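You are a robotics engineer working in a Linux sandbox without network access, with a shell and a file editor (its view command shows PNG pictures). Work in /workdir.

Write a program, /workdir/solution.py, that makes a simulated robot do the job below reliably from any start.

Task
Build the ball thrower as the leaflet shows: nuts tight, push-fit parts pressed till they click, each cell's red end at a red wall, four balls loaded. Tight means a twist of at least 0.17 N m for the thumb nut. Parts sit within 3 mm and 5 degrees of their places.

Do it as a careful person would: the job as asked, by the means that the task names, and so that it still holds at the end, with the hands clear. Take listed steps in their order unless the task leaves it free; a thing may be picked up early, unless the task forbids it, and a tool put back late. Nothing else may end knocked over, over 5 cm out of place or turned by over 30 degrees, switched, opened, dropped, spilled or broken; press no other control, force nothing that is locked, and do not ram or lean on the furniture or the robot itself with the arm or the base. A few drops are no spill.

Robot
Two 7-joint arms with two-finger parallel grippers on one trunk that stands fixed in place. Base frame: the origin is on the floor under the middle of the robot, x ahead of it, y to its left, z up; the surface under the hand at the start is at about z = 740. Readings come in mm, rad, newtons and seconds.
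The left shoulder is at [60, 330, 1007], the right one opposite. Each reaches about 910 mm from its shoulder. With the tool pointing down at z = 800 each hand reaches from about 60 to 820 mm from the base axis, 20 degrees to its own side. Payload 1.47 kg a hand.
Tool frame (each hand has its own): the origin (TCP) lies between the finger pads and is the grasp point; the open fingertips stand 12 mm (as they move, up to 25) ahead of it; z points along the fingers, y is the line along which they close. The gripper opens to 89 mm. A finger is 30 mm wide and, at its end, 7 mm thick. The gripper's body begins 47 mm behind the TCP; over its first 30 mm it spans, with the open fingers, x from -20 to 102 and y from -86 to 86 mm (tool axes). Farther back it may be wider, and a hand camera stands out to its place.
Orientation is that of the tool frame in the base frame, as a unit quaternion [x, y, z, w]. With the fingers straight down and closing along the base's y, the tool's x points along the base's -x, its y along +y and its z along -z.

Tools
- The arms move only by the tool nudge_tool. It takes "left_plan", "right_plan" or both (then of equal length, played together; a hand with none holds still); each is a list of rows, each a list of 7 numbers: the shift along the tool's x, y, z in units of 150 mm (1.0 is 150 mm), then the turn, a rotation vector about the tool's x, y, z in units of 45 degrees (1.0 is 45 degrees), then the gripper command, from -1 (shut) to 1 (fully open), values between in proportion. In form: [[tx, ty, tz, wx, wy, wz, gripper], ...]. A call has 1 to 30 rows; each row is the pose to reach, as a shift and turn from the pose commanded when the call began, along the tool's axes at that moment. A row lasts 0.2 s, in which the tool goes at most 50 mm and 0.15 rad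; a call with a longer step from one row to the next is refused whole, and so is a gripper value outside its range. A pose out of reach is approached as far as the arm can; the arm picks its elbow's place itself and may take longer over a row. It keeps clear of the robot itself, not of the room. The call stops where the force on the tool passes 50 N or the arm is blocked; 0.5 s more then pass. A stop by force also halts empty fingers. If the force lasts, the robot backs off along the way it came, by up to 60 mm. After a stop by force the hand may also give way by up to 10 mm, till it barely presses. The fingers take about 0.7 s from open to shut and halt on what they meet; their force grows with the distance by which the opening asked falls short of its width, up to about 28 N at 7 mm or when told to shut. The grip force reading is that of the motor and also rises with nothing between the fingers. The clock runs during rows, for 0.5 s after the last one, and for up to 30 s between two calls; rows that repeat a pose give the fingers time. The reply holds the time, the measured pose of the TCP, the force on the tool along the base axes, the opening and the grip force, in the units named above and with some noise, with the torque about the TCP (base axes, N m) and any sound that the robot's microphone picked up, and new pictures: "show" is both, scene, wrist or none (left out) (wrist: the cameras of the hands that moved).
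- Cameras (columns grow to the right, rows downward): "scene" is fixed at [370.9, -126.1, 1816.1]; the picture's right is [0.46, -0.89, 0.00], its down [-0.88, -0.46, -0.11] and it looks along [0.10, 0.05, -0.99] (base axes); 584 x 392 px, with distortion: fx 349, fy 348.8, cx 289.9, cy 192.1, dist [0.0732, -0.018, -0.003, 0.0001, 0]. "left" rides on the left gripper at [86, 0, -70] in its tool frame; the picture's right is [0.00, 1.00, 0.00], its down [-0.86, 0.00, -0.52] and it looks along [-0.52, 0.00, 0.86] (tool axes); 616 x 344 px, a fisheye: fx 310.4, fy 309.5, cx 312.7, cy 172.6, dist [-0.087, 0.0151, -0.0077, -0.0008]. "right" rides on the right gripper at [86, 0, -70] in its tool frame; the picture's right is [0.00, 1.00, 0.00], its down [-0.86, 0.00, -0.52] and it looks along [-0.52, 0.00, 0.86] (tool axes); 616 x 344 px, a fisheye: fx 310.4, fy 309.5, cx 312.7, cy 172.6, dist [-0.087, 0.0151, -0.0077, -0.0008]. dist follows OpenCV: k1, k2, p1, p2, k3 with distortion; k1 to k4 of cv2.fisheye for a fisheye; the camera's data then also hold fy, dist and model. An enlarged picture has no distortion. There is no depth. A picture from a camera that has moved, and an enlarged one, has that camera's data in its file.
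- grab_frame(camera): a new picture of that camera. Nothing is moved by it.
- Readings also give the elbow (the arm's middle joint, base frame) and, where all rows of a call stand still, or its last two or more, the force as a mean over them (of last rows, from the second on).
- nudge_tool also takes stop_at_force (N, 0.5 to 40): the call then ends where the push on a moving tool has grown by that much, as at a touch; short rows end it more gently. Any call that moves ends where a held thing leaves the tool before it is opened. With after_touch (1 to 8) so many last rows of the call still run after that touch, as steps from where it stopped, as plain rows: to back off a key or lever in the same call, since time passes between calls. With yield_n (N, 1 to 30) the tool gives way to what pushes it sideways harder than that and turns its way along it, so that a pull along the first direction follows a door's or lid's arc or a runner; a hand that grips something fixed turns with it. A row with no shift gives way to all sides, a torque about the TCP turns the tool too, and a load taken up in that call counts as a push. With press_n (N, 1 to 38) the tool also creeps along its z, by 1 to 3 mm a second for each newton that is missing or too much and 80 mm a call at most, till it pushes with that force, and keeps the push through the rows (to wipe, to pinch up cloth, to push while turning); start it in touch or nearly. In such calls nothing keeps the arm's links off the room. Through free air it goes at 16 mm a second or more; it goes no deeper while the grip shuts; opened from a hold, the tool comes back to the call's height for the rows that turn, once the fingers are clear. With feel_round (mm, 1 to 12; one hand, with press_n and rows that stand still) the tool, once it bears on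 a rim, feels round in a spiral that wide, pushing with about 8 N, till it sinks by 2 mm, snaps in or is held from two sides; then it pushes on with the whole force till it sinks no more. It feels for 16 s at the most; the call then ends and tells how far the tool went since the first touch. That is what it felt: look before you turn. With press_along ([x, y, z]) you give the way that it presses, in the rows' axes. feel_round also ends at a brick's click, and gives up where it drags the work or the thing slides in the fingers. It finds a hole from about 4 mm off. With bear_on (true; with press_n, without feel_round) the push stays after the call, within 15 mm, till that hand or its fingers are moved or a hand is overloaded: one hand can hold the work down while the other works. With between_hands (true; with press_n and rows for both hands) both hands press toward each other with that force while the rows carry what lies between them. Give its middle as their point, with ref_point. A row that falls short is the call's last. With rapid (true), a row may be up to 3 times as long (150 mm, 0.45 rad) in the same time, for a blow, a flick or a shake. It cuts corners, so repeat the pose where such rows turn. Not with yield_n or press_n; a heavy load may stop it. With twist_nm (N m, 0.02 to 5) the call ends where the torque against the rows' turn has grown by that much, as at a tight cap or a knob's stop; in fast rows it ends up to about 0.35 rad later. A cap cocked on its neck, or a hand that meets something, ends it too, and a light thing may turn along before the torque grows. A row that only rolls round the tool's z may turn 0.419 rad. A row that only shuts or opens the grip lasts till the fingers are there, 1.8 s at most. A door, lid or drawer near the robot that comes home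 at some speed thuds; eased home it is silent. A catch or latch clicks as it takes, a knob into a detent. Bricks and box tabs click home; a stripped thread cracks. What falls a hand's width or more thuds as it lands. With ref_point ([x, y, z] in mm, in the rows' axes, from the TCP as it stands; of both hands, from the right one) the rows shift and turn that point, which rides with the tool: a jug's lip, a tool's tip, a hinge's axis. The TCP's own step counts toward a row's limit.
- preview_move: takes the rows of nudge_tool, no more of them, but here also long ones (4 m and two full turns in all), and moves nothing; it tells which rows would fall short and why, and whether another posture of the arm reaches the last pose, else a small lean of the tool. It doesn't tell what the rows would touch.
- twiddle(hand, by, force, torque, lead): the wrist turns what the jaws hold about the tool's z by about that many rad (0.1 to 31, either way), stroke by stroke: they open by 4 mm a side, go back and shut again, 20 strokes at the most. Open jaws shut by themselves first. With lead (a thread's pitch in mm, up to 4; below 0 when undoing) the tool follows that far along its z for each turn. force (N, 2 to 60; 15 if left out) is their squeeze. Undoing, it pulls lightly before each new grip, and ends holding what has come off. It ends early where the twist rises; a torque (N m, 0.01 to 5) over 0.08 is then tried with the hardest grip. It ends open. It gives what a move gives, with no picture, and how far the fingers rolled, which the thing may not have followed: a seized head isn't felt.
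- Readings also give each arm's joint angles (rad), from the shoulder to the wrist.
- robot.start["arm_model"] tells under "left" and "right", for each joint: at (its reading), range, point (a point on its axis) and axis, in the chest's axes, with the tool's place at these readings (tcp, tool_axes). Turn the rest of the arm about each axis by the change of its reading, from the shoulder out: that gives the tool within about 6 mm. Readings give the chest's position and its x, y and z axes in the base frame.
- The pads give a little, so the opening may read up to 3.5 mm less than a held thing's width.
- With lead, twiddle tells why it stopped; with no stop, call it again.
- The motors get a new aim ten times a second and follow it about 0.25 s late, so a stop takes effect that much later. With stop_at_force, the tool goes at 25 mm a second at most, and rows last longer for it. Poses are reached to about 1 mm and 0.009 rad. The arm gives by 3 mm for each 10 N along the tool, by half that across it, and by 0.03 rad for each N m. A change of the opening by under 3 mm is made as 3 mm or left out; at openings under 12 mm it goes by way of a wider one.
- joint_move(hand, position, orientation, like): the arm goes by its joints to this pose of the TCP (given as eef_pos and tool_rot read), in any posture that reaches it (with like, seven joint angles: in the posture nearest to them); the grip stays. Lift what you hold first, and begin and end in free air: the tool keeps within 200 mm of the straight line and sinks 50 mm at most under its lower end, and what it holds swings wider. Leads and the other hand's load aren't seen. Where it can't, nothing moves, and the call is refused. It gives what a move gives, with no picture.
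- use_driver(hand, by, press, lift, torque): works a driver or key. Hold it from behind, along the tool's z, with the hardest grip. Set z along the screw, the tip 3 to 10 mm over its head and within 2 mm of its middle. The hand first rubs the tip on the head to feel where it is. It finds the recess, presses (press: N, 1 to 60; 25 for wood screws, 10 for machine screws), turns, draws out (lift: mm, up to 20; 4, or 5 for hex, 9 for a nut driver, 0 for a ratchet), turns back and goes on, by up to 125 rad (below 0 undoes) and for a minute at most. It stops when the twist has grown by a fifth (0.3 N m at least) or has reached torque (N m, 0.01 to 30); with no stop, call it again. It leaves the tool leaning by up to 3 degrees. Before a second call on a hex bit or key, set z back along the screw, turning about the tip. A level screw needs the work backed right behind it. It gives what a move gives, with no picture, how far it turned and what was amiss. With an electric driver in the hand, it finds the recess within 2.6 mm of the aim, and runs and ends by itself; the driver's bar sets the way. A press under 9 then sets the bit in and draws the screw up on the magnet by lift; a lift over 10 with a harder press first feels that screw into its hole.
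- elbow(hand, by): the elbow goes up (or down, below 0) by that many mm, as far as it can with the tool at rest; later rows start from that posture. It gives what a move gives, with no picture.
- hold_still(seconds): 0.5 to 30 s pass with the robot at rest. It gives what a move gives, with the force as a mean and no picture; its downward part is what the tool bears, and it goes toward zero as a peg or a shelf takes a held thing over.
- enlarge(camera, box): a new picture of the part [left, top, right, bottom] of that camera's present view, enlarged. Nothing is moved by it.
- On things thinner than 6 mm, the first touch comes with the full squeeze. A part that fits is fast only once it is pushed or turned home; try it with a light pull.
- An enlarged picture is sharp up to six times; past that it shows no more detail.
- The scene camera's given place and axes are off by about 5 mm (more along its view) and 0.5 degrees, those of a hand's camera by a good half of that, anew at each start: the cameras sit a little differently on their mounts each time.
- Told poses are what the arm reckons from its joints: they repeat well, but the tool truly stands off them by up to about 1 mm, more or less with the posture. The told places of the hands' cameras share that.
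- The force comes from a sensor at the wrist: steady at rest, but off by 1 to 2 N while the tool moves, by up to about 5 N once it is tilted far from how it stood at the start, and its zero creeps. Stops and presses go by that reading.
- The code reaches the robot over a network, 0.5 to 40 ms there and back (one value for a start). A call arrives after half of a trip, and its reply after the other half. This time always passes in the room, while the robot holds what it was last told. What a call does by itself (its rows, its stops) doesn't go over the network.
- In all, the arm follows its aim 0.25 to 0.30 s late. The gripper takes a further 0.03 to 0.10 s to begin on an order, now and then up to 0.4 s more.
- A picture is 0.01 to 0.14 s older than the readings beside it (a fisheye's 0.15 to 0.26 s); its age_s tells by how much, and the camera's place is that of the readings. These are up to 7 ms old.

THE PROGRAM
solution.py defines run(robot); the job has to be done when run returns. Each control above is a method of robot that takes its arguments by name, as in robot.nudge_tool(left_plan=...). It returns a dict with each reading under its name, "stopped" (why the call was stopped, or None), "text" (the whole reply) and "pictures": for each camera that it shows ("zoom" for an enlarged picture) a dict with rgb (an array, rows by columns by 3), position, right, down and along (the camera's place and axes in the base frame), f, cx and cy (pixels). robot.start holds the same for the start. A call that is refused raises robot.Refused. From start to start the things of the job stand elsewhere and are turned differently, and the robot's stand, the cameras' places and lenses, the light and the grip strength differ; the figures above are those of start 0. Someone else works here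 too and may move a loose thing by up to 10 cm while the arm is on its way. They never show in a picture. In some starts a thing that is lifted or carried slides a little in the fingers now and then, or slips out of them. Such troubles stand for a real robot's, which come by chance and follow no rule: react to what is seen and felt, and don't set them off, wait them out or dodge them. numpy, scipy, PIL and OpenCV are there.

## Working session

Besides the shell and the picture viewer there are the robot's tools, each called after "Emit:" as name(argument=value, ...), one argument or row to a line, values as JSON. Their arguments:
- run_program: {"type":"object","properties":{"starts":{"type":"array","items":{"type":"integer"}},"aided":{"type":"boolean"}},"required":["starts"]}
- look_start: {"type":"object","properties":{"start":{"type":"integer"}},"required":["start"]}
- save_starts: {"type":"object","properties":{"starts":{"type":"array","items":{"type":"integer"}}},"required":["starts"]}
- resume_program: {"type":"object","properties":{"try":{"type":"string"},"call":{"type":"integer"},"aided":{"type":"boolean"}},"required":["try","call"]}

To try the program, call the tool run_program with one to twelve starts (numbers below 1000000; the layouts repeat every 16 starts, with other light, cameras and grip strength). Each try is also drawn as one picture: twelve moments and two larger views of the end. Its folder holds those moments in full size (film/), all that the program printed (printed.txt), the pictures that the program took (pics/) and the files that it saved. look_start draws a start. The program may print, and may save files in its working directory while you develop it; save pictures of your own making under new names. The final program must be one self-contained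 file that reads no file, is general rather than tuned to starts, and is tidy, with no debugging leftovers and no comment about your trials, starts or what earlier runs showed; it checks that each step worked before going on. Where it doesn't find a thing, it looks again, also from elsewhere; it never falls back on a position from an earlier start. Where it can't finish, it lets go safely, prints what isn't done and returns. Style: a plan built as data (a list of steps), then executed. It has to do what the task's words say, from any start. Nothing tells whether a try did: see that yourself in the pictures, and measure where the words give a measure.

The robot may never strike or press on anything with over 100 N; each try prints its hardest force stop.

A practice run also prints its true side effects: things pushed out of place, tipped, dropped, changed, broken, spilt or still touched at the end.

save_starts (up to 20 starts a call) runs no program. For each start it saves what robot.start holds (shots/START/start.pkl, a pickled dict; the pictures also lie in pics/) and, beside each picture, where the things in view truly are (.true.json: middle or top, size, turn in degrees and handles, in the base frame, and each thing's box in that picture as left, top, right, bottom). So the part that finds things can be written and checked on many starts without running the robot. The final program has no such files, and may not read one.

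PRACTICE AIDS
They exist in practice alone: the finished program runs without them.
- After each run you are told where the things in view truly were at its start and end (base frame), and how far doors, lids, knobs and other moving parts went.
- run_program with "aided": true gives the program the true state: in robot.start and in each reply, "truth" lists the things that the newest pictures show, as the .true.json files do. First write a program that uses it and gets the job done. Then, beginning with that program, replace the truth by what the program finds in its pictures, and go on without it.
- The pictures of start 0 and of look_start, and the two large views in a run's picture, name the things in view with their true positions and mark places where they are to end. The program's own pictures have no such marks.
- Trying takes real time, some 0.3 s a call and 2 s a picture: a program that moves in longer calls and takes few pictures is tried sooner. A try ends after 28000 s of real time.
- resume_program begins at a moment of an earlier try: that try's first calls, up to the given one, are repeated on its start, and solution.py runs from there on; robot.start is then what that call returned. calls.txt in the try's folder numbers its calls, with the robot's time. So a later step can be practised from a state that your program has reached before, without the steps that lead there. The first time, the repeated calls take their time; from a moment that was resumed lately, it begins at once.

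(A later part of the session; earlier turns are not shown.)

```bash
cd /workdir; cat src/30_view.py src/32_fit.py src/34_find.py; cat dev/t29.py
```

```text
# ---------------------------------------------------------------- pictures

# Each colour against the mat's: the logs of red / green, of blue / green and of the brightness, with their spreads.
TINTS = {WOOD: ((0.45, -0.02, 0.55), (0.12, 0.1, 0.35)), GREY: ((0.31, 0.24, -0.15), (0.13, 0.11, 0.4)),
         DARK: ((0.25, 0.19, -0.95), (0.2, 0.13, 0.4)), WHITE: ((0.25, 0.22, 0.8), (0.11, 0.09, 0.35)),
         RED: ((1.1, 0.2, 0.3), (0.3, 0.15, 0.5)), ORANGE: ((0.93, -0.6, 0.4), (0.2, 0.22, 0.5)),
         YELLOW: ((0.38, -0.75, 0.3), (0.15, 0.3, 0.5)), LIME: ((-0.07, -0.5, 0.5), (0.13, 0.17, 0.4)),
         TEAL: ((-0.52, 0.27, 0.3), (0.2, 0.13, 0.45)), BLUE: ((-0.05, 0.85, 0.2), (0.28, 0.25, 0.55)),
         MAT: ((0.0, 0.0, -0.1), (0.07, 0.06, 0.35))}


class View:
    """One picture and its camera; told is where the robot says that the camera was, mount corrects that."""

    def __init__(self, picture, mount=Pose(), mat=(-0.24, -0.2, 4.5)):
        self.rgb = np.ascontiguousarray(picture["rgb"])
        axes = np.stack([picture[k] for k in ("right", "down", "along")], 1)
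        self.told = Pose(picture["position"], Rotation.from_matrix(axes).as_matrix())
        self.camera = self.told * mount
        self.focal = np.array([picture["f"], picture.get("fy", picture["f"])], float)
        self.centre = np.array([picture["cx"], picture["cy"]], float)
        self.model, self.dist = picture.get("model"), picture.get("dist")
        self.size = np.array(self.rgb.shape[1::-1])
        self.smooth = {}
        logs = np.log(self.blurred(0.7 if self.model else 1.5) + 8)
        self.tones = np.dstack([logs[..., 0] - logs[..., 1], logs[..., 2] - logs[..., 1], logs.max(-1)])
        self.mat, some = np.array(mat), self.tones[::4, ::4].reshape(-1, 3)
        for _ in range(4):
            green = np.linalg.norm(some[:, :2] - self.mat[:2], axis=1) < 0.13
            if green.mean() > 0.02:
                self.mat = np.median(some[green], 0)

    def gains(self):
        """For each colour and pixel, from -1 to 1: whether the pixel has that colour rather than another."""
        tones = np.moveaxis(self.tones - np.float32(self.mat), -1, 0).copy()
        likely = np.zeros((MAT + 1, *tones.shape[1:]), np.float32)
        for colour, (means, spreads) in TINTS.items():
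            likely[colour] = np.exp(-0.5 * sum(((tone - mean) / spread) ** 2 for tone, mean, spread in zip(tones, means, spreads)))
        rivals = likely.sum(0) - likely + 0.012
        for colour, kin in ((GREY, DARK), (DARK, GREY), (YELLOW, ORANGE), (ORANGE, YELLOW), (WHITE, GREY)):
            rivals[colour] -= 0.9 * likely[kin]
        gains = (likely - rivals) / (likely + rivals)
        gains[ANY] = -0.3 * gains[MAT]
        return gains

    def sample(self, maps, points, layer=0, outside=0):
        """The maps' values where these points appear."""
        pixels = self.project(points)
        u, v = np.moveaxis(np.clip(pixels + 0.5, 0, self.size - 1).astype(int), -1, 0)
        return np.where(self.within(pixels, 0), maps.reshape(-1, *self.size[::-1])[layer, v, u], outside)

    def edge_gaps(self):
        """For each of twelve directions and each pixel, the distance to the nearest edge that faces that way."""
        across, downward = (cv2.Sobel(np.log(self.blurred(1.5) + 25), -1, *axis) for axis in ((1, 0), (0, 1)))
        edge = cv2.Canny(np.int16(1000 * across), np.int16(1000 * downward), 150, 300, L2gradient=True) > 0
        twice = np.arctan2(2 * dot(across, downward), dot(across, across) - dot(downward, downward))
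        return np.array([cv2.distanceTransform(np.uint8(~edge | (np.cos(twice - k * np.pi / 6) < 0.85)), cv2.DIST_L2, 3)
                         for k in range(12)])

    def off_edges(self, points, tangents):
        """How far (px) these points appear from edges that run along their tangents."""
        along = self.project(points + tangents) - self.project(points)
        facing = np.round(np.arctan2(along[..., 0], -along[..., 1]) * 12 / np.pi).astype(int) % 12
        return self.sample(self.edge_gaps, points, facing, 100)

    def project(self, points, camera=None):
        camera = camera or self.camera
        q = (points - camera.p) @ camera.R
        if self.model == "fisheye":
            r = np.hypot(q[..., 0], q[..., 1]) + 1e-9
            t = np.arctan2(r, q[..., 2])
            bent = t * np.polyval([*self.dist[::-1], 1], np.minimum(t, 1.15) ** 2)
            flat = q[..., :2] * (np.where(t < 1.15, bent, 50) / r)[..., None]
        else:
            flat = q[..., :2] / np.maximum(q[..., 2:], 1e-3)
            if self.model:
                flat = flat * np.polyval([self.dist[1], self.dist[0], 1], np.minimum((flat ** 2).sum(-1), 1.5))[..., None]
        return flat * self.focal + self.centre

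    def within(self, pixels, margin=3):
        return ((pixels > margin) & (pixels < self.size - 1 - margin)).all(-1)

    def scale(self, point):
        """Pixels for a millimetre at that point."""
        return self.focal[0] / np.linalg.norm(point - self.camera.p)

    def blurred(self, sigma):
        sigma = max(0.7, round(sigma * 2) / 2)
        if sigma not in self.smooth:
            self.smooth[sigma] = cv2.GaussianBlur(self.rgb.astype(np.float32), (0, 0), sigma)
        return self.smooth[sigma]

    def steps(self, pixels, normals, reach, sigma):
        """Offsets along the normals (px), and how sharply the colour changes there."""
        pitch = max(0.5, sigma / 2)
        offsets = np.arange(-np.ceil(reach / pitch) - 2, np.ceil(reach / pitch) + 3) * pitch
        profile = 0
        for aside in (-1.5 * sigma, 0, 1.5 * sigma):
            at = (pixels + aside * normals[:, ::-1] * [1, -1])[:, None] + offsets[:, None] * normals[:, None]
            profile = profile + cv2.remap(self.blurred(sigma), at.astype(np.float32), None, cv2.INTER_LINEAR,
                                          borderMode=cv2.BORDER_REPLICATE)
        change = (profile[:, 2:] - profile[:, :-2]) / (profile.mean(1, keepdims=True) + 75)
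        return offsets[1:-1], np.linalg.norm(change, axis=-1) * max(sigma, 1) / (2 * pitch)


def edge_points(view, shape, pose, others, most=700):
    """The shape's edge points that the view can see (in the shape's frame), with their tangents."""
    points, tangents, seen = shape.outline(pose.inverse()(view.camera.p))
    index = np.flatnonzero(seen & view.within(view.project(pose(points)), 6))
    index = index[::len(index) // (2 * most) + 1]
    index = index[~hidden(pose(points[index]), view.camera.p, [(shape, pose), *others])]
    return points[index], tangents[index]


def edges_across(view, pixels, normals, scale, reach, keep):
    """The sharpest edges within reach along each normal: their offsets (mm) and how plain they are (0 to 1)."""
    offsets, sharp = view.steps(pixels, normals, reach * scale, float(np.clip(0.2 * scale, 0.7, 2.0)))
    a, b, c = sharp[:, :-2], sharp[:, 1:-1], sharp[:, 2:]
    height = np.where((b >= a) & (b > c), b, 0)
    place = offsets[1:-1] + np.clip(0.5 * (a - c) / (a - 2 * b + c - 1e-9), -0.5, 0.5) * (offsets[1] - offsets[0])
    best = np.argsort(-height, 1)[:, :keep]
    height = np.take_along_axis(height, best, 1)
    plain = 0.7 * np.clip((height - 0.012) / 0.03, 0, 1) + 0.3 * np.clip((height - 0.04) / 0.1, 0, 1)
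    return np.take_along_axis(place, best, 1) / scale, plain


def best_state(slopes, places, plain, state, reach):
    """Searches for the state (in units of the spread) that lays the most model edges on picture edges."""
    chance = np.random.default_rng(0)
    grid = np.arange(-reach - 1, reach + 1.01, 0.08)
    rows, tried = np.arange(len(slopes)), state[None]
    for blur, stride, children in ((0.9, 0.5 * reach, 1500), (0.8, 0.8, 40), (0.6, 0.6, 40), (0.45, 0.4, 40),
                                   (0.3, 0.25, 40), (0.25, 0.15, 40)):
        table = (plain[..., None] * np.exp(-0.5 * ((grid - places[..., None]) / blur) ** 2)).max(1)
        table[:, [0, -1]] = 0
        shape = np.linalg.cholesky(np.linalg.inv(np.eye(6) + 2 * slopes.T @ slopes / (len(slopes) * stride ** 2)))
        steps = chance.standard_normal((children, len(tried), 6)) @ shape.T
        tried = np.vstack([tried, (tried + steps).reshape(-1, 6)])
        index = np.clip(((tried - state) @ slopes.T - grid[0]) / 0.08 + 0.5, 0, len(grid) - 1).astype(int)
        merit = table[rows, index].mean(1) - 0.006 * (tried ** 2).sum(1)
        tried = tried[np.argsort(-merit)[:16]]
    return tried[0]


def fit(view, shape, guess, spread, others=(), reach=4.0, axes=np.eye(3), start=None):
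    """Fits a shape's edges to a picture. spread: the guess's likely error along (mm) and about (degrees) the axes.

    Returns the pose and the share of the edges that the picture bears out.
    """
    spread = np.r_[spread[:3], np.radians(spread[3:])]
    both, about = np.kron(np.eye(2), axes), guess(shape.middle)
    state, weights = np.zeros(6), np.zeros(1)
    if start is not None:
        state = both.T @ np.r_[start(shape.middle) - about, Rotation.from_matrix(start.R @ guess.R.T).as_rotvec()] / spread

    def posed(state):
        return guess.changed(both @ (state * spread), about)

    for wide in (reach, 0, 0) if reach < 2.5 else (reach, 1.5, 0, 0):
        pose = posed(state)
        points, tangents = edge_points(view, shape, pose, others, 250 if wide else 700)
        if len(points) < 12:
            return pose, 0.0
        pixels, scale = view.project(pose(points)), view.scale(pose(points).mean(0))
        normals = unit(view.project(pose(points + 0.1 * tangents)) - pixels)[:, ::-1] * [1, -1]
        slopes = np.stack([((view.project(posed(state + nudge)(points)) - pixels) * normals).sum(1)
                           for nudge in 0.01 * np.eye(6)], 1) / (0.01 * scale)
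        places, plain = edges_across(view, pixels, normals, scale, wide + 1, 6 if wide else 3)
        if wide:
            state = best_state(slopes, places, plain, state, wide)
            continue
        first, blur = state, max(0.17, 0.6 / scale)
        for _ in range(5):
            misses = places - (slopes @ (state - first))[:, None]
            merit = plain / (1 + (misses / blur) ** 2) ** 2
            weights, misses = merit.max(1), misses[np.arange(len(misses)), merit.argmax(1)]
            trust = weights / (0.25 * blur) ** 2 * min(1.0, 40 / (weights.sum() + 1e-9))
            state = state + np.linalg.solve(slopes.T @ (slopes * trust[:, None]) + np.eye(6),
                                            slopes.T @ (trust * misses) - state)
    return posed(state), float(weights.mean())


# ---------------------------------------------------------------- finding parts by their colours

def resting(shape, R, at, level):
    """The shape turned by R, with its middle over the point at and its lowest point on the level."""
    lowest = (shape.points @ R[2]).min()
    return Pose([*(at[:2] - (R @ shape.middle)[:2]), level - lowest], R)


@functools.lru_cache(maxsize=None)
def rests(kind):
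    """The turns in which a part can lie on a flat top, the one that it has in the thrower first."""
    points = kind.shape.points - kind.shape.points.mean(0)
    chance, found = np.random.default_rng(0), [kind.upright]
    for up in (Z, -Z, X, -X, Y, -Y) if kind.period else (Z, -Z, X):
        for stride in np.repeat((0.1, 0.05, 0.02, 0.005), 3):
            tried = unit(np.vstack([up, up + stride * chance.standard_normal((30, 3)) * (1, bool(kind.period), 1)]))
            up = tried[np.argmax((points @ tried.T).min(0))]
        if all(angle_between(up, R[2]) > 25 for R in found) and kind is not BALL:
            found.append(Rotation.align_vectors([Z], [up])[0].as_matrix())
    return found


def laid_flat(kind, pose, eye, level):
    """The pose in which it would lie flat on the level and look nearly the same from the eye, or None."""
    if kind is BALL:
        pose = Pose(pose.p)
    for up in (R[2] for R in rests(kind)):
        if not kind.period:
            up = np.r_[unit(pose.R[2, :2]) * np.hypot(*up[:2]), up[2]]
        if angle_between(up, pose.R[2]) < 15:
            R, middle = Rotation.align_vectors([Z], [pose.R @ up])[0].as_matrix() @ pose.R, pose(kind.shape.middle)
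            height = resting(kind.shape, R, middle, level)(kind.shape.middle)[2]
            return resting(kind.shape, R, eye + (middle - eye) * (height - eye[2]) / (middle[2] - eye[2]), level)
    return None


def unexplained(view, solids):
    """The view's gain for every colour, less what the known solids account for."""
    gains, known = view.gains, np.zeros(view.size[::-1], bool)
    for shape, pose in solids:
        points = pose(shape.points)
        pixels = view.project(points)
        inside = view.within(pixels, -10)
        if inside.any():
            reach = (shape.step + 1.5) * view.scale(points[inside].mean(0)) + 1
            for colour in set(shape.colours[inside]):
                dots = np.ones(known.shape, np.uint8)
                dots[tuple(np.clip(pixels[inside & (shape.colours == colour)], 0, view.size - 1).astype(int).T[::-1])] = 0
                known |= (cv2.distanceTransform(dots, cv2.DIST_L2, 3) < reach) & (gains[colour] > -0.5)
    return np.where(known, np.minimum(gains, 0), gains)


def colour_spots(view, gains, kind, grid, count):
    """Those points of the grid at which the part's main colour shows most, the best first."""
    if not len(grid):
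        return []
    area = (kind.shape.colours == kind.colour).sum() * kind.shape.step ** 2
    radius = np.sqrt(area / 4 / np.pi)
    blur = 0.45 * radius * view.scale(grid[np.argmin(np.linalg.norm(grid - view.camera.p, axis=1))])
    merit = view.sample(cv2.GaussianBlur(np.maximum(gains[kind.colour], 0), (0, 0), blur), grid)
    merit *= view.sample(gains[kind.colour], grid) > 0
    spots = []
    while len(spots) < count and merit.max() > 0.12:
        spots.append(grid[merit.argmax()])
        merit[np.linalg.norm(grid - spots[-1], axis=1) < max(1.5 * radius, kind.shape.radius)] = 0
    return spots


def spread_over(items, count):
    return items[np.linspace(0, len(items) - 1, count).astype(int)]


@functools.lru_cache(maxsize=None)
def aspects(kind):
    """Directions all round a part, and what shows from each, reckoned from the middle of its main colour.

    That is: its area, bits of its skin with their colours, and bits of its edges with their tangents.
    """
    shape, middle, k = kind.shape, kind.coloured, np.arange(300) + 0.5
    up, round_about = 1 - 2 * k / len(k), k * np.pi * (3 - 5 ** 0.5)
    ways = np.stack([np.sqrt(1 - up ** 2) * np.cos(round_about), np.sqrt(1 - up ** 2) * np.sin(round_about), up], 1)
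    skin, cell, far, found = shape.points - middle, max(1.4 * shape.step, shape.radius / 35), 190 + shape.radius, []
    ways = ways[up > 0.3] if kind is BASE else ways
    for way in ways:
        order, across, eye = np.argsort(-skin @ way), unit(np.cross(way, [0.6, 0.8, 0.0])), middle + far * way
        flat = skin[order] @ np.transpose([across, np.cross(way, across)]) / (1 - skin[order] @ way / far)[:, None]
        nearest = order[np.unique(np.round(flat / cell) @ (1000, 1), return_index=True)[1]]
        points, tangents, real = shape.outline(eye)
        edges = spread_over(np.flatnonzero(real), 250)
        edges = spread_over(edges[~shape.hides(points[edges], eye)], 80)
        some = spread_over(nearest, 700 if kind is BASE else 200)
        found.append((len(nearest) * cell ** 2, skin[some], shape.colours[some], points[edges] - middle, tangents[edges]))
    return ways, *map(np.array, zip(*found))


def evolve(view, gains, kind, poses, rounds, loose):
    """Breeds poses of the middle of a part's main colour toward those that explain the picture best.

    rounds: for each, the stride, the children of each pose, and how many are kept. Unless the part is loose,
    they only slide and spin. Returns the part's distinct poses, the best first, each with how well its colours show.
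    """
    ways, areas, skins, colours, edges, tangents = aspects(kind)
    eye, chance, radius = view.camera.p, np.random.default_rng(0), min(kind.shape.radius, 80)
    R, p, most = poses.R[:, None], poses.p[:, None], None
    for stride, children, keep in rounds:
        dice = stride * chance.standard_normal((len(R), children, 7)) * (np.arange(children) > 0)[:, None]
        twist = dice[..., :3] * ((0.17, 0.17, 0.17) if loose else (0, 0, 0.3))
        R = Rotation.from_rotvec(twist.reshape(-1, 3)).as_matrix().reshape(*twist.shape, 3) @ R
        p = p + ((0.05 * radius + 1.5) * dice[..., 3:6] + 12 * dice[..., 6:] * unit(p - eye) if loose
                 else 0.3 * radius * dice[..., 3:6] * (1, 1, 0))
        way, axes = (np.einsum("abij,abi->abj", R, eye - p) @ ways.T).argmax(-1), np.swapaxes(R, -1, -2)
        gain = view.sample(gains, p[:, :, None] + skins[way] @ axes, colours[way]).mean(-1)
        merit = gain * areas[way] / dot(p - eye, p - eye)
        most = most or max(merit.max(), 1e-9)
        if loose:
            points = p[:, :, None] + edges[way] @ axes
            off = view.off_edges(points, tangents[way] @ axes) / (view.scale(p[0, 0]) * radius * (0.015 + 0.04 * stride))
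            merit += 3 * most * np.exp(-0.5 * off ** 2).mean(-1)
        kept = np.argsort(-merit.max(1))[:keep]
        kept = kept, merit.argmax(1)[kept]
        R, p, shares = R[kept][:, None], p[kept][:, None], (gain / np.where(colours == ANY, 0.15, 1).mean(1)[way])[kept]
    found = []
    for share, R, p in zip(shares, R[:, 0], p[:, 0]):
        pose = Pose(p - R @ kind.coloured, R)
        if all(np.any(np.greater(kind.nearest(other, pose).gap(pose), (5, 15))) for _, other in found):
            found.append((share, pose))
    return found


def on_sight(view, spot, R, anchors, heights):
    """Poses turned by R whose origins are at these heights, and whose anchors appear where the spot does."""
    eye, anchors = view.camera.p, (R @ anchors[..., None])[..., 0]
    return Pose(eye + np.outer((heights + anchors[:, 2] - eye[2]) / (spot - eye)[2], spot - eye) - anchors, R)


def flat_poses(view, gains, kind, spot, turns, levels):
    """Poses that explain the colours round a spot, for a part that lies in one of these turns on one of the levels."""
    lying = Pose.stack([resting(kind.shape, turn(Z, yaw) @ R, spot, level) for R in turns for level in levels
                        for yaw in range(0, 360 if kind.period or abs(R[2, 2]) < 0.9 else 1, 15)]) * Pose(kind.coloured)
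    chance, anchors = np.random.default_rng(0), kind.shape.points[kind.shape.colours == kind.colour] - kind.coloured
    lying = lying[np.arange(max(150, 25 * len(lying.p))) % len(lying.p)]
    poses = on_sight(view, spot, lying.R, chance.choice(anchors, len(lying.p)), lying.p[:, 2])
    rounds = ((0, 1, 15 * len(turns) + 15), (0.7, 30, 30), (0.5, 30, 20), (0.3, 30, 15), (0.2, 30, 12), (0.1, 30, 12), (0.05, 30, 12))
    return evolve(view, gains, kind, poses, rounds, False)


def loose_poses(view, gains, kind, spot, low, high, count=4000):
    """Poses that explain the colours and edges round a spot, for a part that leans any way between two heights."""
    chance = np.random.default_rng(0)
    anchors = 0.3 * min(kind.shape.radius, 40) * chance.standard_normal((count, 3)) * chance.random((count, 1))
    poses = on_sight(view, spot, Rotation.random(count, 0).as_matrix(), anchors, chance.uniform(low, high, count))
    rounds = ((1, 1, 600), (1, 10, 300), (0.8, 10, 150), (0.7, 15, 80), (0.5, 20, 50), (0.4, 30, 30), (0.3, 30, 20),
              (0.2, 30, 15), (0.1, 30, 15), (0.1, 30, 15))
    return evolve(view, gains, kind, poses, rounds, True)


def agreement(view, shape, pose, others):
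    """The share of the shape's skin in view that has its colour there, and the share of it that is in view."""
    some = np.flatnonzero(shape.colours != ANY)
    some = some[::len(some) // 1200 + 1]
    points = pose(shape.points[some])
    weight = np.maximum((shape.normals[some] @ pose.R.T * unit(view.camera.p - points)).sum(1) - 0.15, 0)
    weight[weight > 0] *= ~hidden(points[weight > 0], view.camera.p, [(shape, pose)])
    whole = weight.sum() + 1e-9
    weight *= view.within(view.project(points))
    weight[weight > 0] *= ~hidden(points[weight > 0], view.camera.p, others)
    gains = view.sample(view.gains, points, shape.colours[some])
    return float(weight @ (gains + 1) / 2 / (weight.sum() + 1e-9)), float(weight.sum() / whole)


def greenness(view, middle, others):
    """How green the picture is where a ball with that middle would show, be it through the tube's haze."""
    points = middle + BALL.shape.points[BALL.shape.normals @ unit(view.camera.p - middle) > 0.7]
    points = points[view.within(view.project(points)) & ~hidden(points, view.camera.p, others)]
    return -float(np.median(view.sample(view.tones[..., :2].sum(-1), points))) if len(points) else np.nan


exec(open('/workdir/dev/t21.py').read())
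class Fake:
    def __init__(s,st): s.start=st
def world(s):
    st=pickle.load(open(f'/workdir/shots/{s}/start.pkl','rb')); b=Builder(Fake(st)); be=b.bench; tr=truth(s); be.level=748.
    be.mat=tr[0][1]*Pose((0,52,0)); be.mat_size=np.array([820.,320]); be.bare=be.off_mat(be.grid)<0
    for x0,x1,y0,y1 in ((140,200,-35,-15),(140,200,85,105),(300,360,-70,15),(-365,-275,-65,-45)):
        q=tr[0][1].inverse()(be.grid); be.bare&=~((q[...,0]>x0)&(q[...,0]<x1)&(q[...,1]>y0)&(q[...,1]<y1))
    for k,p in tr: t=be.those('lost',kind=k)[0]; t.state='loose'; t.pose=p
    return b
def chain(b,step,most=6):
    out=[]; be=b.bench; T=0
    for n in range(most):
        t=time.time(); part,g,direct=b.planner.next_move(step,True); T=max(T,time.time()-t)
        if not g.arm: out.append('NONE'); return out,False,T
        lean0=angle_between((g.source*g.hold).R[:,2],-Z); part.pose=g.target
        out.append(f"{g.arm.side[0].upper()}{g.cost:.1f}"+(f'/{lean0:.0f},{g.lean:.0f}' if max(g.lean,lean0)>1 else '')+('' if direct else f'>{step.kind.tilt(g.target.R):.0f}@'+','.join(map(str,be.base.pose.inverse()(g.target.p)[:2].round().astype(int)))))
        if direct: part.state,part.step='fitted',step; part.pose=part.kind.nearest(be.base.pose*step.seat,part.pose); return out,True,T
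    return out,False,T
if sys.argv[0].endswith('t29.py'):
  for s in map(int,sys.argv[1:]):
    b=world(s); out=[]; T=0
    for step in PLAN:
        o,ok,t=chain(b,step); T=max(T,t); out.append(step.kind.name.split()[-1][:3]+':'+'+'.join(o))
    print(s,*out,f'max {T:.1f}s',flush=True)
```

```bash
cd /workdir; cat dev/x_log.py dev/x_run.py dev/x_drop.py; cat dev/mkresume.py dev/dl.sh dev/lg.sh; ls runs | tail -8
```

```text
import pickle, time, base64, os, json
_log=open('log.txt','w'); _say=print
def log(*a): _log.write(' '.join(str(x) for x in a)+'\n'); _log.flush()
def print(*a): log('PRINT',*a); _say(*a)
np.set_printoptions(precision=2, suppress=True, linewidth=200)
def rel(a,b):
    return np.r_[b.inverse()(a.p),np.degrees(Rotation.from_matrix(b.R.T@a.R).as_rotvec())]
CALLS=[0]; NOW=[0.]; VERBOSE=False
def wrapm(cls,name,after=None,before=None):
    old=getattr(cls,name)
    def new(self,*a,**k):
        if before: before(self,*a,**k)
        t=time.process_time(); r=old(self,*a,**k)
        if after: after(self,r,time.process_time()-t,*a,**k)
        return r
    setattr(cls,name,new)
def _called(self,r,t,name,**a):
    CALLS[0]+=1; NOW[0]=r.get('time_s',NOW[0])
    if name not in('grab_frame','enlarge'):
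        extra={k:v for k,v in a.items() if not k.endswith('_plan') and k not in('press_along','like','position','orientation')}
        lines=[l for l in r['text'].split('\n') if not l.startswith(('left_','right_','time_s','chest')) and 'joints allow' not in l]
        if extra or r['stopped'] or VERBOSE or lines: log(f"     #{CALLS[0]} [{r['time_s']:.1f}] {name.replace('nudge_tool','')} {extra} p {self.pose.p} F {np.array(r[self.side+'_wrist_force'])} M {np.array(r[self.side+'_moment'])} w {self.width} |",' / '.join(lines).replace('the force on the tool changed by as much as was asked; the commanded pose now lies on the row\'s line, as far along as the tool got','touch')[:300])
wrapm(Arm,'call',_called)
def _tag(self,v,t,*a): v.n=CALLS[0]; pickle.dump((self.side,self.mount.p,self.green,(self.pose.p,self.pose.R),self.width),open(f'v{v.n:03d}.pk','wb'))
wrapm(Arm,'look',_tag); wrapm(Arm,'look_at',_tag)
def overlay(name,v,things,occ=()):
    im=(255*(v.rgb/255.)**0.65).astype(np.uint8).copy()
    for (sh,po),col in zip(things,[(255,0,255),(0,255,255),(255,255,0)]*9):
        P,T=edge_points(v,sh,po,[t for t in things if t[1] is not po]+list(occ),3000)
        for q in v.project(po(P)): cv2.circle(im,tuple((q*16).astype(int)),13,col,-1,cv2.LINE_AA,4)
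    cv2.imwrite(name+'.jpg',im[::-1,::-1,::-1])
def kit(b,p): return b.base.pose.inverse()(p) if b.base.pose else p
def _ident(self,s,t,view,kind,guess,turns,others):
    log(f'   #{view.n} identify {kind.name} at {kit(self,s.pose.p)} up {s.pose.R[2]} sup {s.support:.2f} match {s.match:.2f} flat {s.flat} sure {s.sure} cpu {t:.1f}')
    overlay(f'o{view.n:03d}_{kind.name.split()[-1]}',view,[(kind.shape,s.pose)],others)
wrapm(Bench,'identify',_ident)
_fg=Bench.forget_gone
def _forget(self,view,f):
    before=self.those('loose'); _fg(self,view,f)
    for t in before:
        if t.state=='lost': log(f'   #{view.n} GONE',t.kind.name,kit(self,t.pose.p))
Bench.forget_gone=_forget
wrapm(Bench,'discover',lambda self,r,t,arm,view,tumbled:log(f'  #{view.n} [{NOW[0]}] looked round {arm.side} eye {kit(self,view.camera.p)} missing',[k.name for k in self.missing()],f'cpu {t:.1f} level {self.level:.1f}'))
def misf(b,part,step):
    seat=part.kind.nearest(b.base.pose*step.seat,part.pose); return np.r_[b.base.pose.R.T@(part.pose.p-seat.p),rel(part.pose,seat)[3:]]
_fit=fit; FITS=[]
def fit(view,shape,guess,*a,**k):
    r=_fit(view,shape,guess,*a,**k); FITS.append((view,shape,guess,r)); del FITS[:-40]; return r
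def isof(f,shape): return f[1] is shape or getattr(f[1],'shape',None) is shape
def lastfit(shape): return next(f for f in FITS[::-1] if isof(f,shape))
def _next(self,r,t,step,patient):
    part,g,direct=r; log(f'  plan {g.arm.side} cost {g.cost:.1f} lean {g.lean:.0f} direct {direct} from {kit(self.bench,part.pose.p)} up {part.pose.R[2]} cpu {t:.1f}')
wrapm(Planner,'next_move',_next)
def _loc(self,r,t,arm,part):
    v,_,g,(p,q)=lastfit(part.kind.shape); log(f'  #{v.n} located {part.kind.name} {kit(self.bench,part.pose.p)} flat {part.flat} sup {q:.2f}')
    if PICS: overlay(f'o{v.n:03d}_locate',v,[part.solid],[arm.fingers])
wrapm(Builder,'locate',_loc)
def _pick(self,r,t,part,g):
    if not r: log('  re-plan',rel(part.pose,g.source)); return
    log(f'  [{NOW[0]}] picked w {g.arm.width} in hand vs plan {rel(g.arm.pose*self.load.pose,g.arm.pose*g.hold.inverse())} sup {self.load.support:.2f}')
wrapm(Builder,'pick',_pick)
_cl=Builder.check_load
def _check(self,view):
    old=self.load.pose; n=len([f for f in FITS if f[0] is view]); _cl(self,view); L=self.load; fs=[f for f in FITS if f[0] is view and isof(f,L.part.kind.shape)]
    d=np.r_[L.pose(L.part.kind.shape.middle)-old(L.part.kind.shape.middle),np.degrees(Rotation.from_matrix(L.pose.R@old.R.T).as_rotvec())]
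    log(f'  #{view.n} load moved {d} sup',[round(f[3][1],2) for f in fs],'w',L.grasp.arm.width)
    if PICS: overlay(f'o{view.n:03d}_load',view,[(L.shape,L.part.pose),(BASE.shape,self.bench.base.pose)],[L.grasp.arm.fingers]+self.bench.solids(self.bench.base))
Builder.check_load=_check
_mb=Bench.measure_base
def _base(self,view,*a,**k):
    old=self.base.pose; sh=np.zeros(3)
    try: sh=_mb(self,view,*a,**k); return sh
    finally: log(f'  #{view.n} base {rel(self.base.pose,old)[[0,1,5]]} camera dz {sh[2]:.1f} sup {FITS[-2][3][1]:.2f} {FITS[-1][3][1]:.2f} level {self.level:.1f}')
Bench.measure_base=_base
GOAL=[None]
def _ins0(self,arm,step,seat,feel): GOAL[0]=seat*self.load.pose.inverse(),self.bench.base.pose.R
def _off(arm): return np.r_[GOAL[0][1].T@(arm.pose.p-GOAL[0][0].p),rel(arm.pose,GOAL[0][0])[3:]] if GOAL[0] else ''
def _ins(self,r,t,arm,step,seat,feel): log(f'  inserted {r} clicked {arm.clicked} off {_off(arm)}'); GOAL[0]=None
wrapm(Builder,'insert',_ins,_ins0)
wrapm(Arm,'creep',lambda self,r,t,*a,**k: GOAL[0] and r and log('      touch at',_off(self)))
wrapm(Arm,'press',lambda self,r,t,*a,**k: GOAL[0] and log('      pressed to',_off(self)))
_in=Builder.inspect
def _inspect(self,arm,part,step):
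    try: return _in(self,arm,part,step)
    finally:
        v,_,g,(p,q)=lastfit(part.kind.shape); m=agreement(v,part.kind.shape,p,[arm.fingers,*self.bench.solids(part)])
        log(f'  #{v.n} [{NOW[0]}] inspect {part.state} {misf(self.bench,part,step)} sup {q:.2f} ({q/part.kind.usual:.2f}) match {m[0]:.2f} view {m[1]:.2f}')
        if PICS: overlay(f'o{v.n:03d}_inspect',v,[(part.kind.shape,p)],[arm.fingers]+self.bench.solids(part))
Builder.inspect=_inspect
PICS=True
wrapm(Builder,'gauge',lambda self,r,t,arm: log(f'  gauged {arm.side} level {arm.level:.1f} mount {arm.mount.p}'))
wrapm(Builder,'look_at_tube',lambda self,r,t: log(f'  #{CALLS[0]} tube {self.lookout[0].side} eye {self.lookout[1](CAMERA.p)} green',np.array([r[s]-(self.empty[s] if self.empty else 0) for s in r])))
class Cap(Exception): pass
def _cap(self,*a,**k):
    if time.time()-T0>CAP: raise Cap()
wrapm(Arm,'call',None,_cap)
def dump(b,k):
    pp=lambda p:None if p is None else (p.p,p.R); be=b.bench
    S=dict(calls=CALLS[0],k=k,level=be.level,bare=np.packbits(be.bare),mat=(pp(be.mat),be.mat_size),
      things=[(t.state,pp(t.pose),t.flat,PLAN.index(t.step) if t.step else None,t.home) for t in be.things],
      arms=[(pp(a.mount),a.calibrated,a.green,pp(a.aim),a.opening,a.level) for a in b.arms],
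      readings={k:v for k,v in b.arms[0].readings.items() if k!='pictures'},lens=LENS[0])
    pickle.dump(S,open(f'state{k:02d}.pk','wb'))
LENS=[None]
def _step0(self,step):
    k=PLAN.index(step); dump(self,k); log(f'=== {k} {step.name} after call {CALLS[0]} t={NOW[0]} real {time.time()-T0:.0f}')
wrapm(Builder,'carry_out',None,_step0)
T0=time.time()
def run(robot):
    first=0
    if BLOB:
        import zlib
        S=pickle.loads(zlib.decompress(base64.b64decode(BLOB))); LENS[0]=S['lens']; first=S['k']; CALLS[0]=S['calls']
        robot.start={**S['readings'],**robot.start,'pictures':{k:{**v,'rgb':np.zeros((344,616,3),np.uint8)} for k,v in S['lens'].items()}}
        b=Builder(robot); be=b.bench; P=lambda p:None if p is None else Pose(*p)
        be.level=S['level'] if 'level' in S else 748.; be.bare=np.unpackbits(S['bare'])[:be.bare.size].reshape(be.bare.shape)>0; be.mat,be.mat_size=P(S['mat'][0]),S['mat'][1]
        for t,(s,p,f,k,h) in zip(be.things,S['things']): t.state,t.pose,t.flat,t.step,t.home=s,P(p),f,None if k is None else PLAN[k],h
        for a,(m,c,g,aim,o,*l) in zip(b.arms,S['arms']): a.mount,a.calibrated,a.green,a.aim,a.opening,a.level=P(m),c,g,P(aim),o,(l or [748.])[0]
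        b.survey=lambda:None
    else:
        LENS[0]={k:{a:x for a,x in v.items() if a!='rgb'} for k,v in robot.start['pictures'].items()}
        b=Builder(robot)
    try: b.build(PLAN[first:LAST])
    except Cap: log('CAPPED')
    except Exception:
        import traceback; log(traceback.format_exc()); raise
    log('END',NOW[0],f'real {time.time()-T0:.0f} cpu {time.process_time():.0f}')
BLOB=None; LAST=20; CAP=2600
# practice only: opens the fingers on the way, to test the recovery
DROP=dict(armed=None,done=set(),step=None); RNG=np.random.default_rng(int(time.time()*1000)%100000); DROPS=range(20); SCREW=False
_call=Arm.call
def _dcall(self,name,**a):
    key=self.side+'_plan'
    if DROP['armed'] is not None and name=='nudge_tool':
        rows=np.array(a[key]); far=np.cumsum(np.linalg.norm(np.diff(np.vstack([np.zeros(3),rows[:,:3]*150]),axis=0),axis=1))
        k=int(np.searchsorted(far,min(DROP['armed'],far[-1]-15))); DROP['armed']=None
        rows[max(0,k-1):,6]=min(1,2*(self.width+22)/FULL_OPENING-1); rows=rows[:k+3]
        r=_call(self,name,**{key:rows.tolist()}); log('  DROPPED at',kit(BENCH[0],self.pose.p),'after',far[k].round())
        self.aim=self.pose; _call(self,name,**{key:[[0,0,-0.12,0,0,0,rows[-1,6]]]}); r=_call(self,name,**{key:[[0,0,0,0,0,0,-1]]})
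        return {**r,'stopped':'dropped for the test'}
    return _call(self,name,**a)
Arm.call=_dcall
BENCH=[None]
_travel=Builder.travel
def _dtravel(self,arm,goal,opening=None):
    BENCH[0]=self.bench
    if opening is None and DROP['step'] in DROPS and DROP['step'] not in DROP['done']:
        self.park(self.arms[arm.sign>0]); DROP['done'].add(DROP['step']); DROP['armed']=RNG.uniform(50,260)
    _travel(self,arm,goal,opening)
Builder.travel=_dtravel
_co=Builder.carry_out
def _dco(self,step):
    DROP['step']=PLAN.index(step)
    try: _co(self,step)
    except DeadEnd as e:
        log('FAILED',step.name,e)
        try: self.let_go()
        except Trouble as e: log(e)
Builder.carry_out=_dco
_sh=Builder.screw_home
def _dsh(self,part):
    if SCREW: return _sh(self,part)
    part.home=True
Builder.screw_home=_dsh
def _truth(self,r,t,view,kind,guess,turns,others):
    T=ARMS[0].get('truth') if ARMS[0] else None
    if T and self.base.pose:
        T=T['things'] if isinstance(T,dict) and 'things' in T else T
        try:
            m=r.pose(kind.shape.middle); c=[(np.linalg.norm(np.array(x['centre'])-m),x) for x in T if kind.name.split()[-1] in x['name']]
            if c: d,x=min(c,key=lambda c:c[0]); log(f"      truth: off {d:.1f} size {x.get('size')}")
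        except Exception as e: log('truth?',e,str(T)[:300])
ARMS=[None]
wrapm(Bench,'identify',_truth)
wrapm(Builder,'survey',None,lambda self:ARMS.__setitem__(0,self.arms[0].readings))
CAP=3300
import sys,pickle,base64,zlib
run,step=sys.argv[1],int(sys.argv[2]); raw=open(f'/workdir/runs/{run}/state{step:02d}.pk','rb').read()
open('/workdir/dev/x_blob.py','w').write('BLOB=%r\n'%base64.b64encode(zlib.compress(raw))+''.join(a+'\n' for a in sys.argv[3:]))
print('resume',run,'call',pickle.loads(raw)['calls'])
#!/bin/bash
# dl.sh run from to : compact log without repeats
/workdir/dev/lg.sh $1 $2 $3 ${4:-150} | grep -vE "base \[|twist_nm|press |pressed to|touch at|looked round|load moved| \{\} F" | sed -E 's/ cpu [0-9.]+//; s/ (match|sup) / /g' | awk '{k=$0; gsub(/[-0-9. ]/,"",k); c[k]++; if ($1=="===") delete c; if (c[k]<=3) print}'
#!/bin/bash
# lg.sh run from to
sed -n "/^=== $2 /,/^=== $3 /p" /workdir/runs/$1/log.txt | grep -vE "joint_move|stop_at_force|looked round.*missing \[\]" | sed -E "s/\{'press_n': ([0-9]+), 'yield_n': 1.5\}/press \1/; s/ M \[[^]]*\]//; s/; the commanded pose.*//; s/ p \[[^]]*\]//; s/  +/ /g; s/the (left|right) tool went since the first touch//; s/stopped in row//" | cut -c1-${4:-150}
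022_start6
023_start13
024_start1
024_start4
025_start1
025_start4
026_start2
026_start7
```

```bash
cd /workdir; sed -n '/def relay/,/def stand/p' dev/src_026/55_moves.py; sed -n '/def grasp/,/def relay/p' dev/src_026/55_moves.py; cat dev/t21.py | head -30; cat dev/t14.py | head -40
```

```text
    def relay(self, part, fitter):
        """A grasp that sets the part down on the mat: where the fitter can take it, or else at least nearer to upright."""
        kind, spots = part.kind, self.bench.free_spots(part)
        for R in sorted(rests(kind), key=kind.tilt):
            if kind.tilt(R) > max(1, kind.tilt(part.pose.R) - 40):
                break
            yaws = range(0, 360, 30) if kind.period or abs(R[2, 2]) < 0.9 else [0]
            targets = [resting(kind.shape, turn(Z, yaw) @ R, spot, self.bench.level) for spot in spots for yaw in yaws]
            afterwards = None if kind.tilt(R) > 1 else [
                self.effort(fitter.arm, Pose.stack(kind.likenesses(target)) * fitter.hold, fitter.width, 45).min()
                for target in targets]
            grasp = self.grasp(part, part.pose, targets, 20, afterwards=afterwards)
            if grasp.arm:
                return grasp
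        return Grasp()

    def next_move(self, step, patient):
        """The part to take for that step, the grasp, and whether that brings it to its seat.

        If patient, it would rather be set down and taken afresh than be fitted with a leaning hand.
        """
        seat, rise = self.bench.base.pose * step.handover, step.entry + 12
        parts = sorted(self.bench.those("loose", kind=step.kind), key=lambda part: step.kind.tilt(part.pose.R))
        parts = [part for part in parts if self.bench.over_base(part.middle)] or parts
        part, direct = min(((part, self.grasp(part, part.pose, [seat], rise, 1)) for part in parts),
                           key=lambda option: option[1].cost)
        if not direct.arm or patient and direct.lean > 15 and step.kind is not BALL:
            fitter = self.grasp(part, seat.raised(rise), [seat], rise, 1)
            if fitter.arm and not (direct.arm and direct.lean < fitter.lean + 15):
                relay = self.relay(part, fitter)
                if relay.arm:
                    return part, relay, False
        if not direct.arm:
            part.state = "lost"
            raise Trouble(f"neither hand can take the {step.kind.name} to its seat")
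        return part, direct, True

    def stand(self, tools, opening, solids, arms=None, costs=0.0):
    def grasp(self, part, pose, targets, rise, grips=None, afterwards=None):
        """The best way to take the part from that pose to one of the targets, which it has to come down on from rise.

        grips: how many of its grips may serve; afterwards: what each target costs later on.
        """
        kind, solids = part.kind, self.bench.obstacles(part)
        hold, widths, own = holds(kind, grips)
        sources = Pose.stack(kind.likenesses(Pose(pose.p) if kind is BALL else pose))
        tools = sources[None] * hold[:, None]
        picks = np.array([self.effort(arm, tools, widths[:, None], 45) for arm in self.arms])
        for missed in part.missed:
            alike = (abs(tools.R[..., 1] @ missed.R[:, 1]) > 0.85) & (tools.R[..., 2] @ missed.R[:, 2] > 0.96)
            picks += 3 * alike * np.maximum(0, 1 - np.linalg.norm(tools.p - missed.p, axis=-1) / 15)
        usable = np.isfinite(picks).any((0, 2))
        if not (usable.any() and targets):
            return Grasp()
        hold, widths, own, picks = hold[usable], widths[usable], own[usable], picks[:, usable]
        ends = Pose.stack([each for target in targets for each in kind.likenesses(target)])
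        puts = np.array([self.effort(arm, ends[None] * hold[:, None], widths[:, None], rise) for arm in self.arms])
        puts += 0 if afterwards is None else np.repeat(afterwards, len(ends.p) // len(targets))
        least, chosen = own + picks.min(-1) + puts.min(-1), {}

        def surcharge(index):
            held, width = hold[index[1]], widths[index[1]]
            if clearance(held(hand_shape(round(width + 3)).points), [(kind.shape, Pose())]) < 0.5:
                return np.inf
            pick, source = cheapest(picks[index], lambda k: self.crowding(sources[k] * held, (width, width + 14), solids))
            if source is None:
                return np.inf
            put, end = cheapest(puts[index], lambda k: self.crowding(ends[k] * held, (width, width + 8), solids))
            chosen[index] = source, end
            return own[index[1]] + pick + put - least[index]

        cost, index = cheapest(least, surcharge, 150)
        if index is None:
            return Grasp()
        source, end = chosen[index]
        return Grasp(cost, self.arms[index[0]], hold[index[1]], widths[index[1]], sources[source], ends[end])

    def relay(self, part, fitter):
exec(open('/workdir/dev/t14.py').read())
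import re
def bench_of(run,k):
    S=pickle.load(open(f'/workdir/runs/{run}/state{k:02d}.pk','rb')); be=Bench(); P=lambda p:None if p is None else Pose(*p)
    be.level=S['level']; be.bare=np.unpackbits(S['bare'])[:be.bare.size].reshape(be.bare.shape)>0; be.mat,be.mat_size=P(S['mat'][0]),S['mat'][1]
    for t,(s,p,f,k,h) in zip(be.things,S['things']): t.state,t.pose,t.flat,t.step,t.home=s,P(p),f,None if k is None else PLAN[k],h
    return be,S
def getv2(run,n,S):
    v=getv(run,n); side=pickle.load(open(f'/workdir/runs/{run}/v{n:03d}.pk','rb'))[0]
    v.side=side; return v
def base_views(run):
    k=None; out=[]
    for l in open(f'/workdir/runs/{run}/log.txt'):
        m=re.match(r'=== (\d+)',l)
        if m: k=int(m[1])
        m=re.match(r' +#(\d+) base .*dz (\S+)',l)
        if m: out.append((k,int(m[1]),float(m[2])))
    return out
if sys.argv[0].endswith('t21.py'):
  for run in sys.argv[1:]:
    for k,n,dz in base_views(run):
        if abs(dz)<1.3 or not os.path.exists(f'/workdir/runs/{run}/state{k+1:02d}.pk'): continue
        be,S=bench_of(run,k+1); v=getv(run,n); part=next(t for t in be.things if t.step is PLAN[k])
        th=be.thrower(part); others=[v.fingers,part.solid,(part.kind.shape,part.pose.raised(PLAN[k].entry+9))]; out=[]; f=np.array(PLAN[k].place)
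        for sz in (2,0.5,0.1):
            for d in (2,7):
                p,s=fit(v,th,be.base.pose,(d,d,sz,.2,.2,d/3),others,2*d); q=be.base.pose.inverse()(p(f))-f
                out.append(f'[{q[0]:5.1f}{q[1]:5.1f}{q[2]:5.1f}] {s:.2f}')
        print(run[4:],k,n,f'{dz:4.1f}',*out)
__name__='x'; exec(open('/workdir/dev/t10.py').read())
import glob,os
@functools.lru_cache(None)
def picmap(run):
    num=lambda f:int(''.join(c for c in os.path.basename(f).split('_')[0] if c.isdigit()))
    vs=sorted(num(f) for f in glob.glob(f'/workdir/runs/{run}/v*.pk')); ps=sorted((f[:-4] for f in glob.glob(f'/workdir/runs/{run}/pics/*.png') if num(f)>0),key=num)
    if len(ps)==len(vs)+1: ps=ps[1:]
    if len(vs)!=len(ps): print('picture count differs',len(vs),len(ps))
    return dict(zip(vs,ps))
def getv(run,n):
    side,m,green,pose,w=pickle.load(open(f'/workdir/runs/{run}/v{n:03d}.pk','rb'))[:5]
    v=View(load(picmap(run)[n]),Pose(m),green); v.n=n; v.fingers=(hand_shape(round(w),False),Pose(*pose)); return v
def wides(run): return [n for n,f in picmap(run).items() if not f.endswith('zoom')]
def draw(v,things,occ=(),k=1):
    im=cv2.resize((255*(v.rgb/255.)**0.65).astype(np.uint8),None,fx=k,fy=k,interpolation=cv2.INTER_CUBIC)
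    for (sh,po),col in zip(things,[(255,0,255),(0,255,255),(255,255,0)]*9):
        P,T=edge_points(v,sh,po,[t for t in things if t[1] is not po]+list(occ),3000)
        for q in v.project(po(P)): cv2.circle(im,tuple((((q+.5)*k-.5)*16).astype(int)),13,col,-1,cv2.LINE_AA,4)
    return im[::-1,::-1,::-1]
def gm(v,c): return np.repeat(((v.gains[c]+1)*127).astype(np.uint8)[...,None],3,2)[::-1,::-1]
```

```bash
cd /workdir; export OMP_NUM_THREADS=1; (timeout 560 python3 dev/t29.py 0 1 2 3 4 5 6 7 > /tmp/a.txt &  timeout 560 python3 dev/t29.py 8 9 10 11 12 13 14 15 > /tmp/b.txt; wait); cat /tmp/a.txt /tmp/b.txt
```

```text
0 mot:L3.5 mot:L3.8 spa:L2.9 spa:R3.3 pla:R4.0 nut:L2.8 nut:L3.3 fly:R3.5 fly:R3.3 cel:R6.4/10,10 cel:R4.5 boa:R4.6 kno:R3.7 ser:R3.4 fee:L4.2 tub:L4.3 bal:L3.8 bal:L3.9 bal:L4.1 bal:L4.1 max 2.1s
1 mot:L3.9 mot:L4.1 spa:L3.2 spa:L3.6 pla:R4.8 nut:L3.3 nut:L3.6 fly:R5.2 fly:R5.2/10,10 cel:R15.7/10,10>0@-199,-35+L6.4/10,10 cel:R12.9/10,10>0@-199,-35+L4.6 boa:R5.3 kno:R4.3 ser:R5.2/10,10 fee:L4.4 tub:R17.1/40,40>0@314,115+R5.1 bal:L4.3 bal:L4.3 bal:L5.3 bal:L5.5 max 7.4s
2 mot:L3.4 mot:L3.6 spa:L2.7 spa:L3.2 pla:L4.1 nut:L2.8 nut:L3.1 fly:R3.7 fly:R3.5 cel:R6.7/10,10 cel:R4.7 boa:R4.9 kno:R3.8 ser:R3.7 fee:L3.9 tub:L3.9 bal:L3.8 bal:L3.8 bal:L4.1 bal:L4.1 max 2.0s
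3 mot:L3.6 mot:L3.9 spa:L3.1 spa:L3.4 pla:R4.4 nut:L3.1 nut:L3.4 fly:R3.7 fly:R3.5 cel:R6.7/10,10 cel:R4.7 boa:R4.8 kno:R3.8 ser:R3.7 fee:L4.1 tub:L5.4/10,10 bal:L4.0 bal:L4.1 bal:L4.3 bal:L4.3 max 1.9s
4 mot:L4.1 mot:L4.4 spa:L3.5 spa:R3.7 pla:R4.4 nut:L3.4 nut:R5.8/10,10 fly:R5.3/10,10 fly:R5.4/10,10 cel:R6.8/10,10 cel:R4.9 boa:R5.1 kno:R4.2 ser:R3.8 fee:L5.9/10,10 tub:R16.1/30,30>0@311,115+R5.3/10,10 bal:L7.5/10,10 bal:L7.6/10,10 bal:L7.8/10,10 bal:L8.0/10,10 max 1.6s
5 mot:L3.4 mot:L3.6 spa:L2.8 spa:L3.1 pla:L4.0 nut:L2.9 nut:L3.2 fly:R5.4 fly:R5.4/10,10 cel:L6.8/10,10 cel:L7.0/10,10 boa:R5.6 kno:R4.5 ser:L4.2 fee:L3.7 tub:L3.8 bal:L3.9 bal:L3.9 bal:L4.1 bal:L4.1 max 0.8s
6 mot:L3.7 mot:R3.8 spa:L3.1 spa:R3.2 pla:R3.9 nut:L3.0 nut:L3.5 fly:R3.4 fly:R3.2 cel:R6.3/10,10 cel:R4.4 boa:R4.5 kno:R3.6 ser:R3.3 fee:L4.4 tub:R5.2/10,10 bal:L4.0 bal:L4.1 bal:L4.2 bal:L4.3 max 1.9s
7 mot:L4.0 mot:L4.2 spa:L3.4 spa:L3.7 pla:R4.9 nut:L3.4 nut:L3.7 fly:R4.2 fly:R4.5 cel:R16.4/20,20>0@-202,-28+L6.5/10,10 cel:R13.9/20,20>0@-202,-28+L4.7 boa:R5.4 kno:R4.3 ser:R5.2/10,10 fee:L4.4 tub:L7.2/20,20 bal:L4.4 bal:L4.4 bal:L6.7/10,10 bal:L6.8/10,10 max 6.2s
8 mot:L3.9 mot:L4.0 spa:L3.2 spa:L3.5 pla:R5.2 nut:L3.3 nut:L3.6 fly:R5.9/10,10 fly:R5.6/10,10 cel:L8.3/10,10 cel:L15.4/30,30>0@-203,-28+L4.8 boa:R5.7 kno:R4.6 ser:L4.6 fee:L4.2 tub:L6.6/20,20 bal:L4.2 bal:L4.3 bal:L6.4/10,10 bal:L6.5/10,10 max 1.9s
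9 mot:L3.8 mot:L4.0 spa:L3.2 spa:L3.6 pla:R4.7 nut:L3.1 nut:L3.5 fly:R5.5/10,10 fly:R5.3/10,10 cel:R14.2/10,10>0@-203,-27+L6.3/10,10 cel:R7.8/10,10 boa:R5.3 kno:R4.4 ser:R4.7 fee:L4.4 tub:L6.2/10,10 bal:L4.1 bal:L4.2 bal:L4.4 bal:L4.4 max 7.6s
10 mot:L3.8 mot:L4.0 spa:L3.1 spa:L3.5 pla:R4.7 nut:L3.1 nut:L3.5 fly:R4.1 fly:R3.9 cel:R15.1/10,10>0@-202,-25+L6.3/10,10 cel:R7.6/10,10 boa:R5.2 kno:R4.2 ser:R4.1 fee:L4.3 tub:L6.3/10,10 bal:L4.2 bal:L4.2 bal:L4.4 bal:L4.4 max 7.6s
11 mot:L3.6 mot:R3.8 spa:L3.0 spa:R3.3 pla:R4.0 nut:L2.9 nut:L3.4 fly:R3.5 fly:R3.3 cel:R6.4/10,10 cel:R4.4 boa:R4.6 kno:R3.7 ser:R3.3 fee:L4.3 tub:L5.4/10,10 bal:L3.9 bal:L4.0 bal:L4.2 bal:L4.2 max 1.8s
12 mot:L4.2 mot:L4.4 spa:L3.6 spa:R3.7 pla:R4.5 nut:L3.6 nut:L5.9/10,10 fly:R4.5 fly:R4.6 cel:R6.8/10,10 cel:R4.9 boa:R5.1 kno:R4.2 ser:R3.8 fee:L5.9/10,10 tub:R13.9/30,30>0@310,113+R4.0 bal:L7.5/10,10 bal:L7.6/10,10 bal:L8.0/10,10 bal:L8.2/10,10 max 1.8s
13 mot:L4.2 mot:L4.4 spa:L3.6 spa:L3.9 pla:R5.1 nut:L3.7 nut:L4.0 fly:R5.8/10,10 fly:R6.0/10,10 cel:R19.0/30,30>0@-202,-28+L6.7/10,10 cel:R16.1/30,30>0@-202,-28+L4.9 boa:R5.6 kno:R4.6 ser:L7.5/20,20 fee:L7.2/10,10 tub:R23.6/60,60>0@302,115+R6.7/10,10 bal:L6.6/10,10 bal:L6.6/10,10 bal:L8.5/20,20 bal:L8.6/20,20 max 4.4s
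14 mot:L3.6 mot:L3.7 spa:L3.0 spa:L3.3 pla:L4.1 nut:L3.1 nut:L3.4 fly:R4.1 fly:R4.0 cel:L7.0/10,10 cel:L13.1/20,20>0@-204,-27+L4.4 boa:R5.3 kno:R4.3 ser:L4.5 fee:L3.9 tub:L5.2/10,10 bal:L4.0 bal:L4.0 bal:L4.2 bal:L4.2 max 1.2s
15 mot:L3.6 mot:L3.8 spa:L3.0 spa:L3.3 pla:R4.4 nut:L3.0 nut:L3.3 fly:R3.7 fly:R3.5 cel:R6.7/10,10 cel:R4.8 boa:R4.9 kno:R3.8 ser:R3.7 fee:L4.1 tub:L5.2/10,10 bal:L4.0 bal:L4.0 bal:L4.2 bal:L4.3 max 2.0s
```

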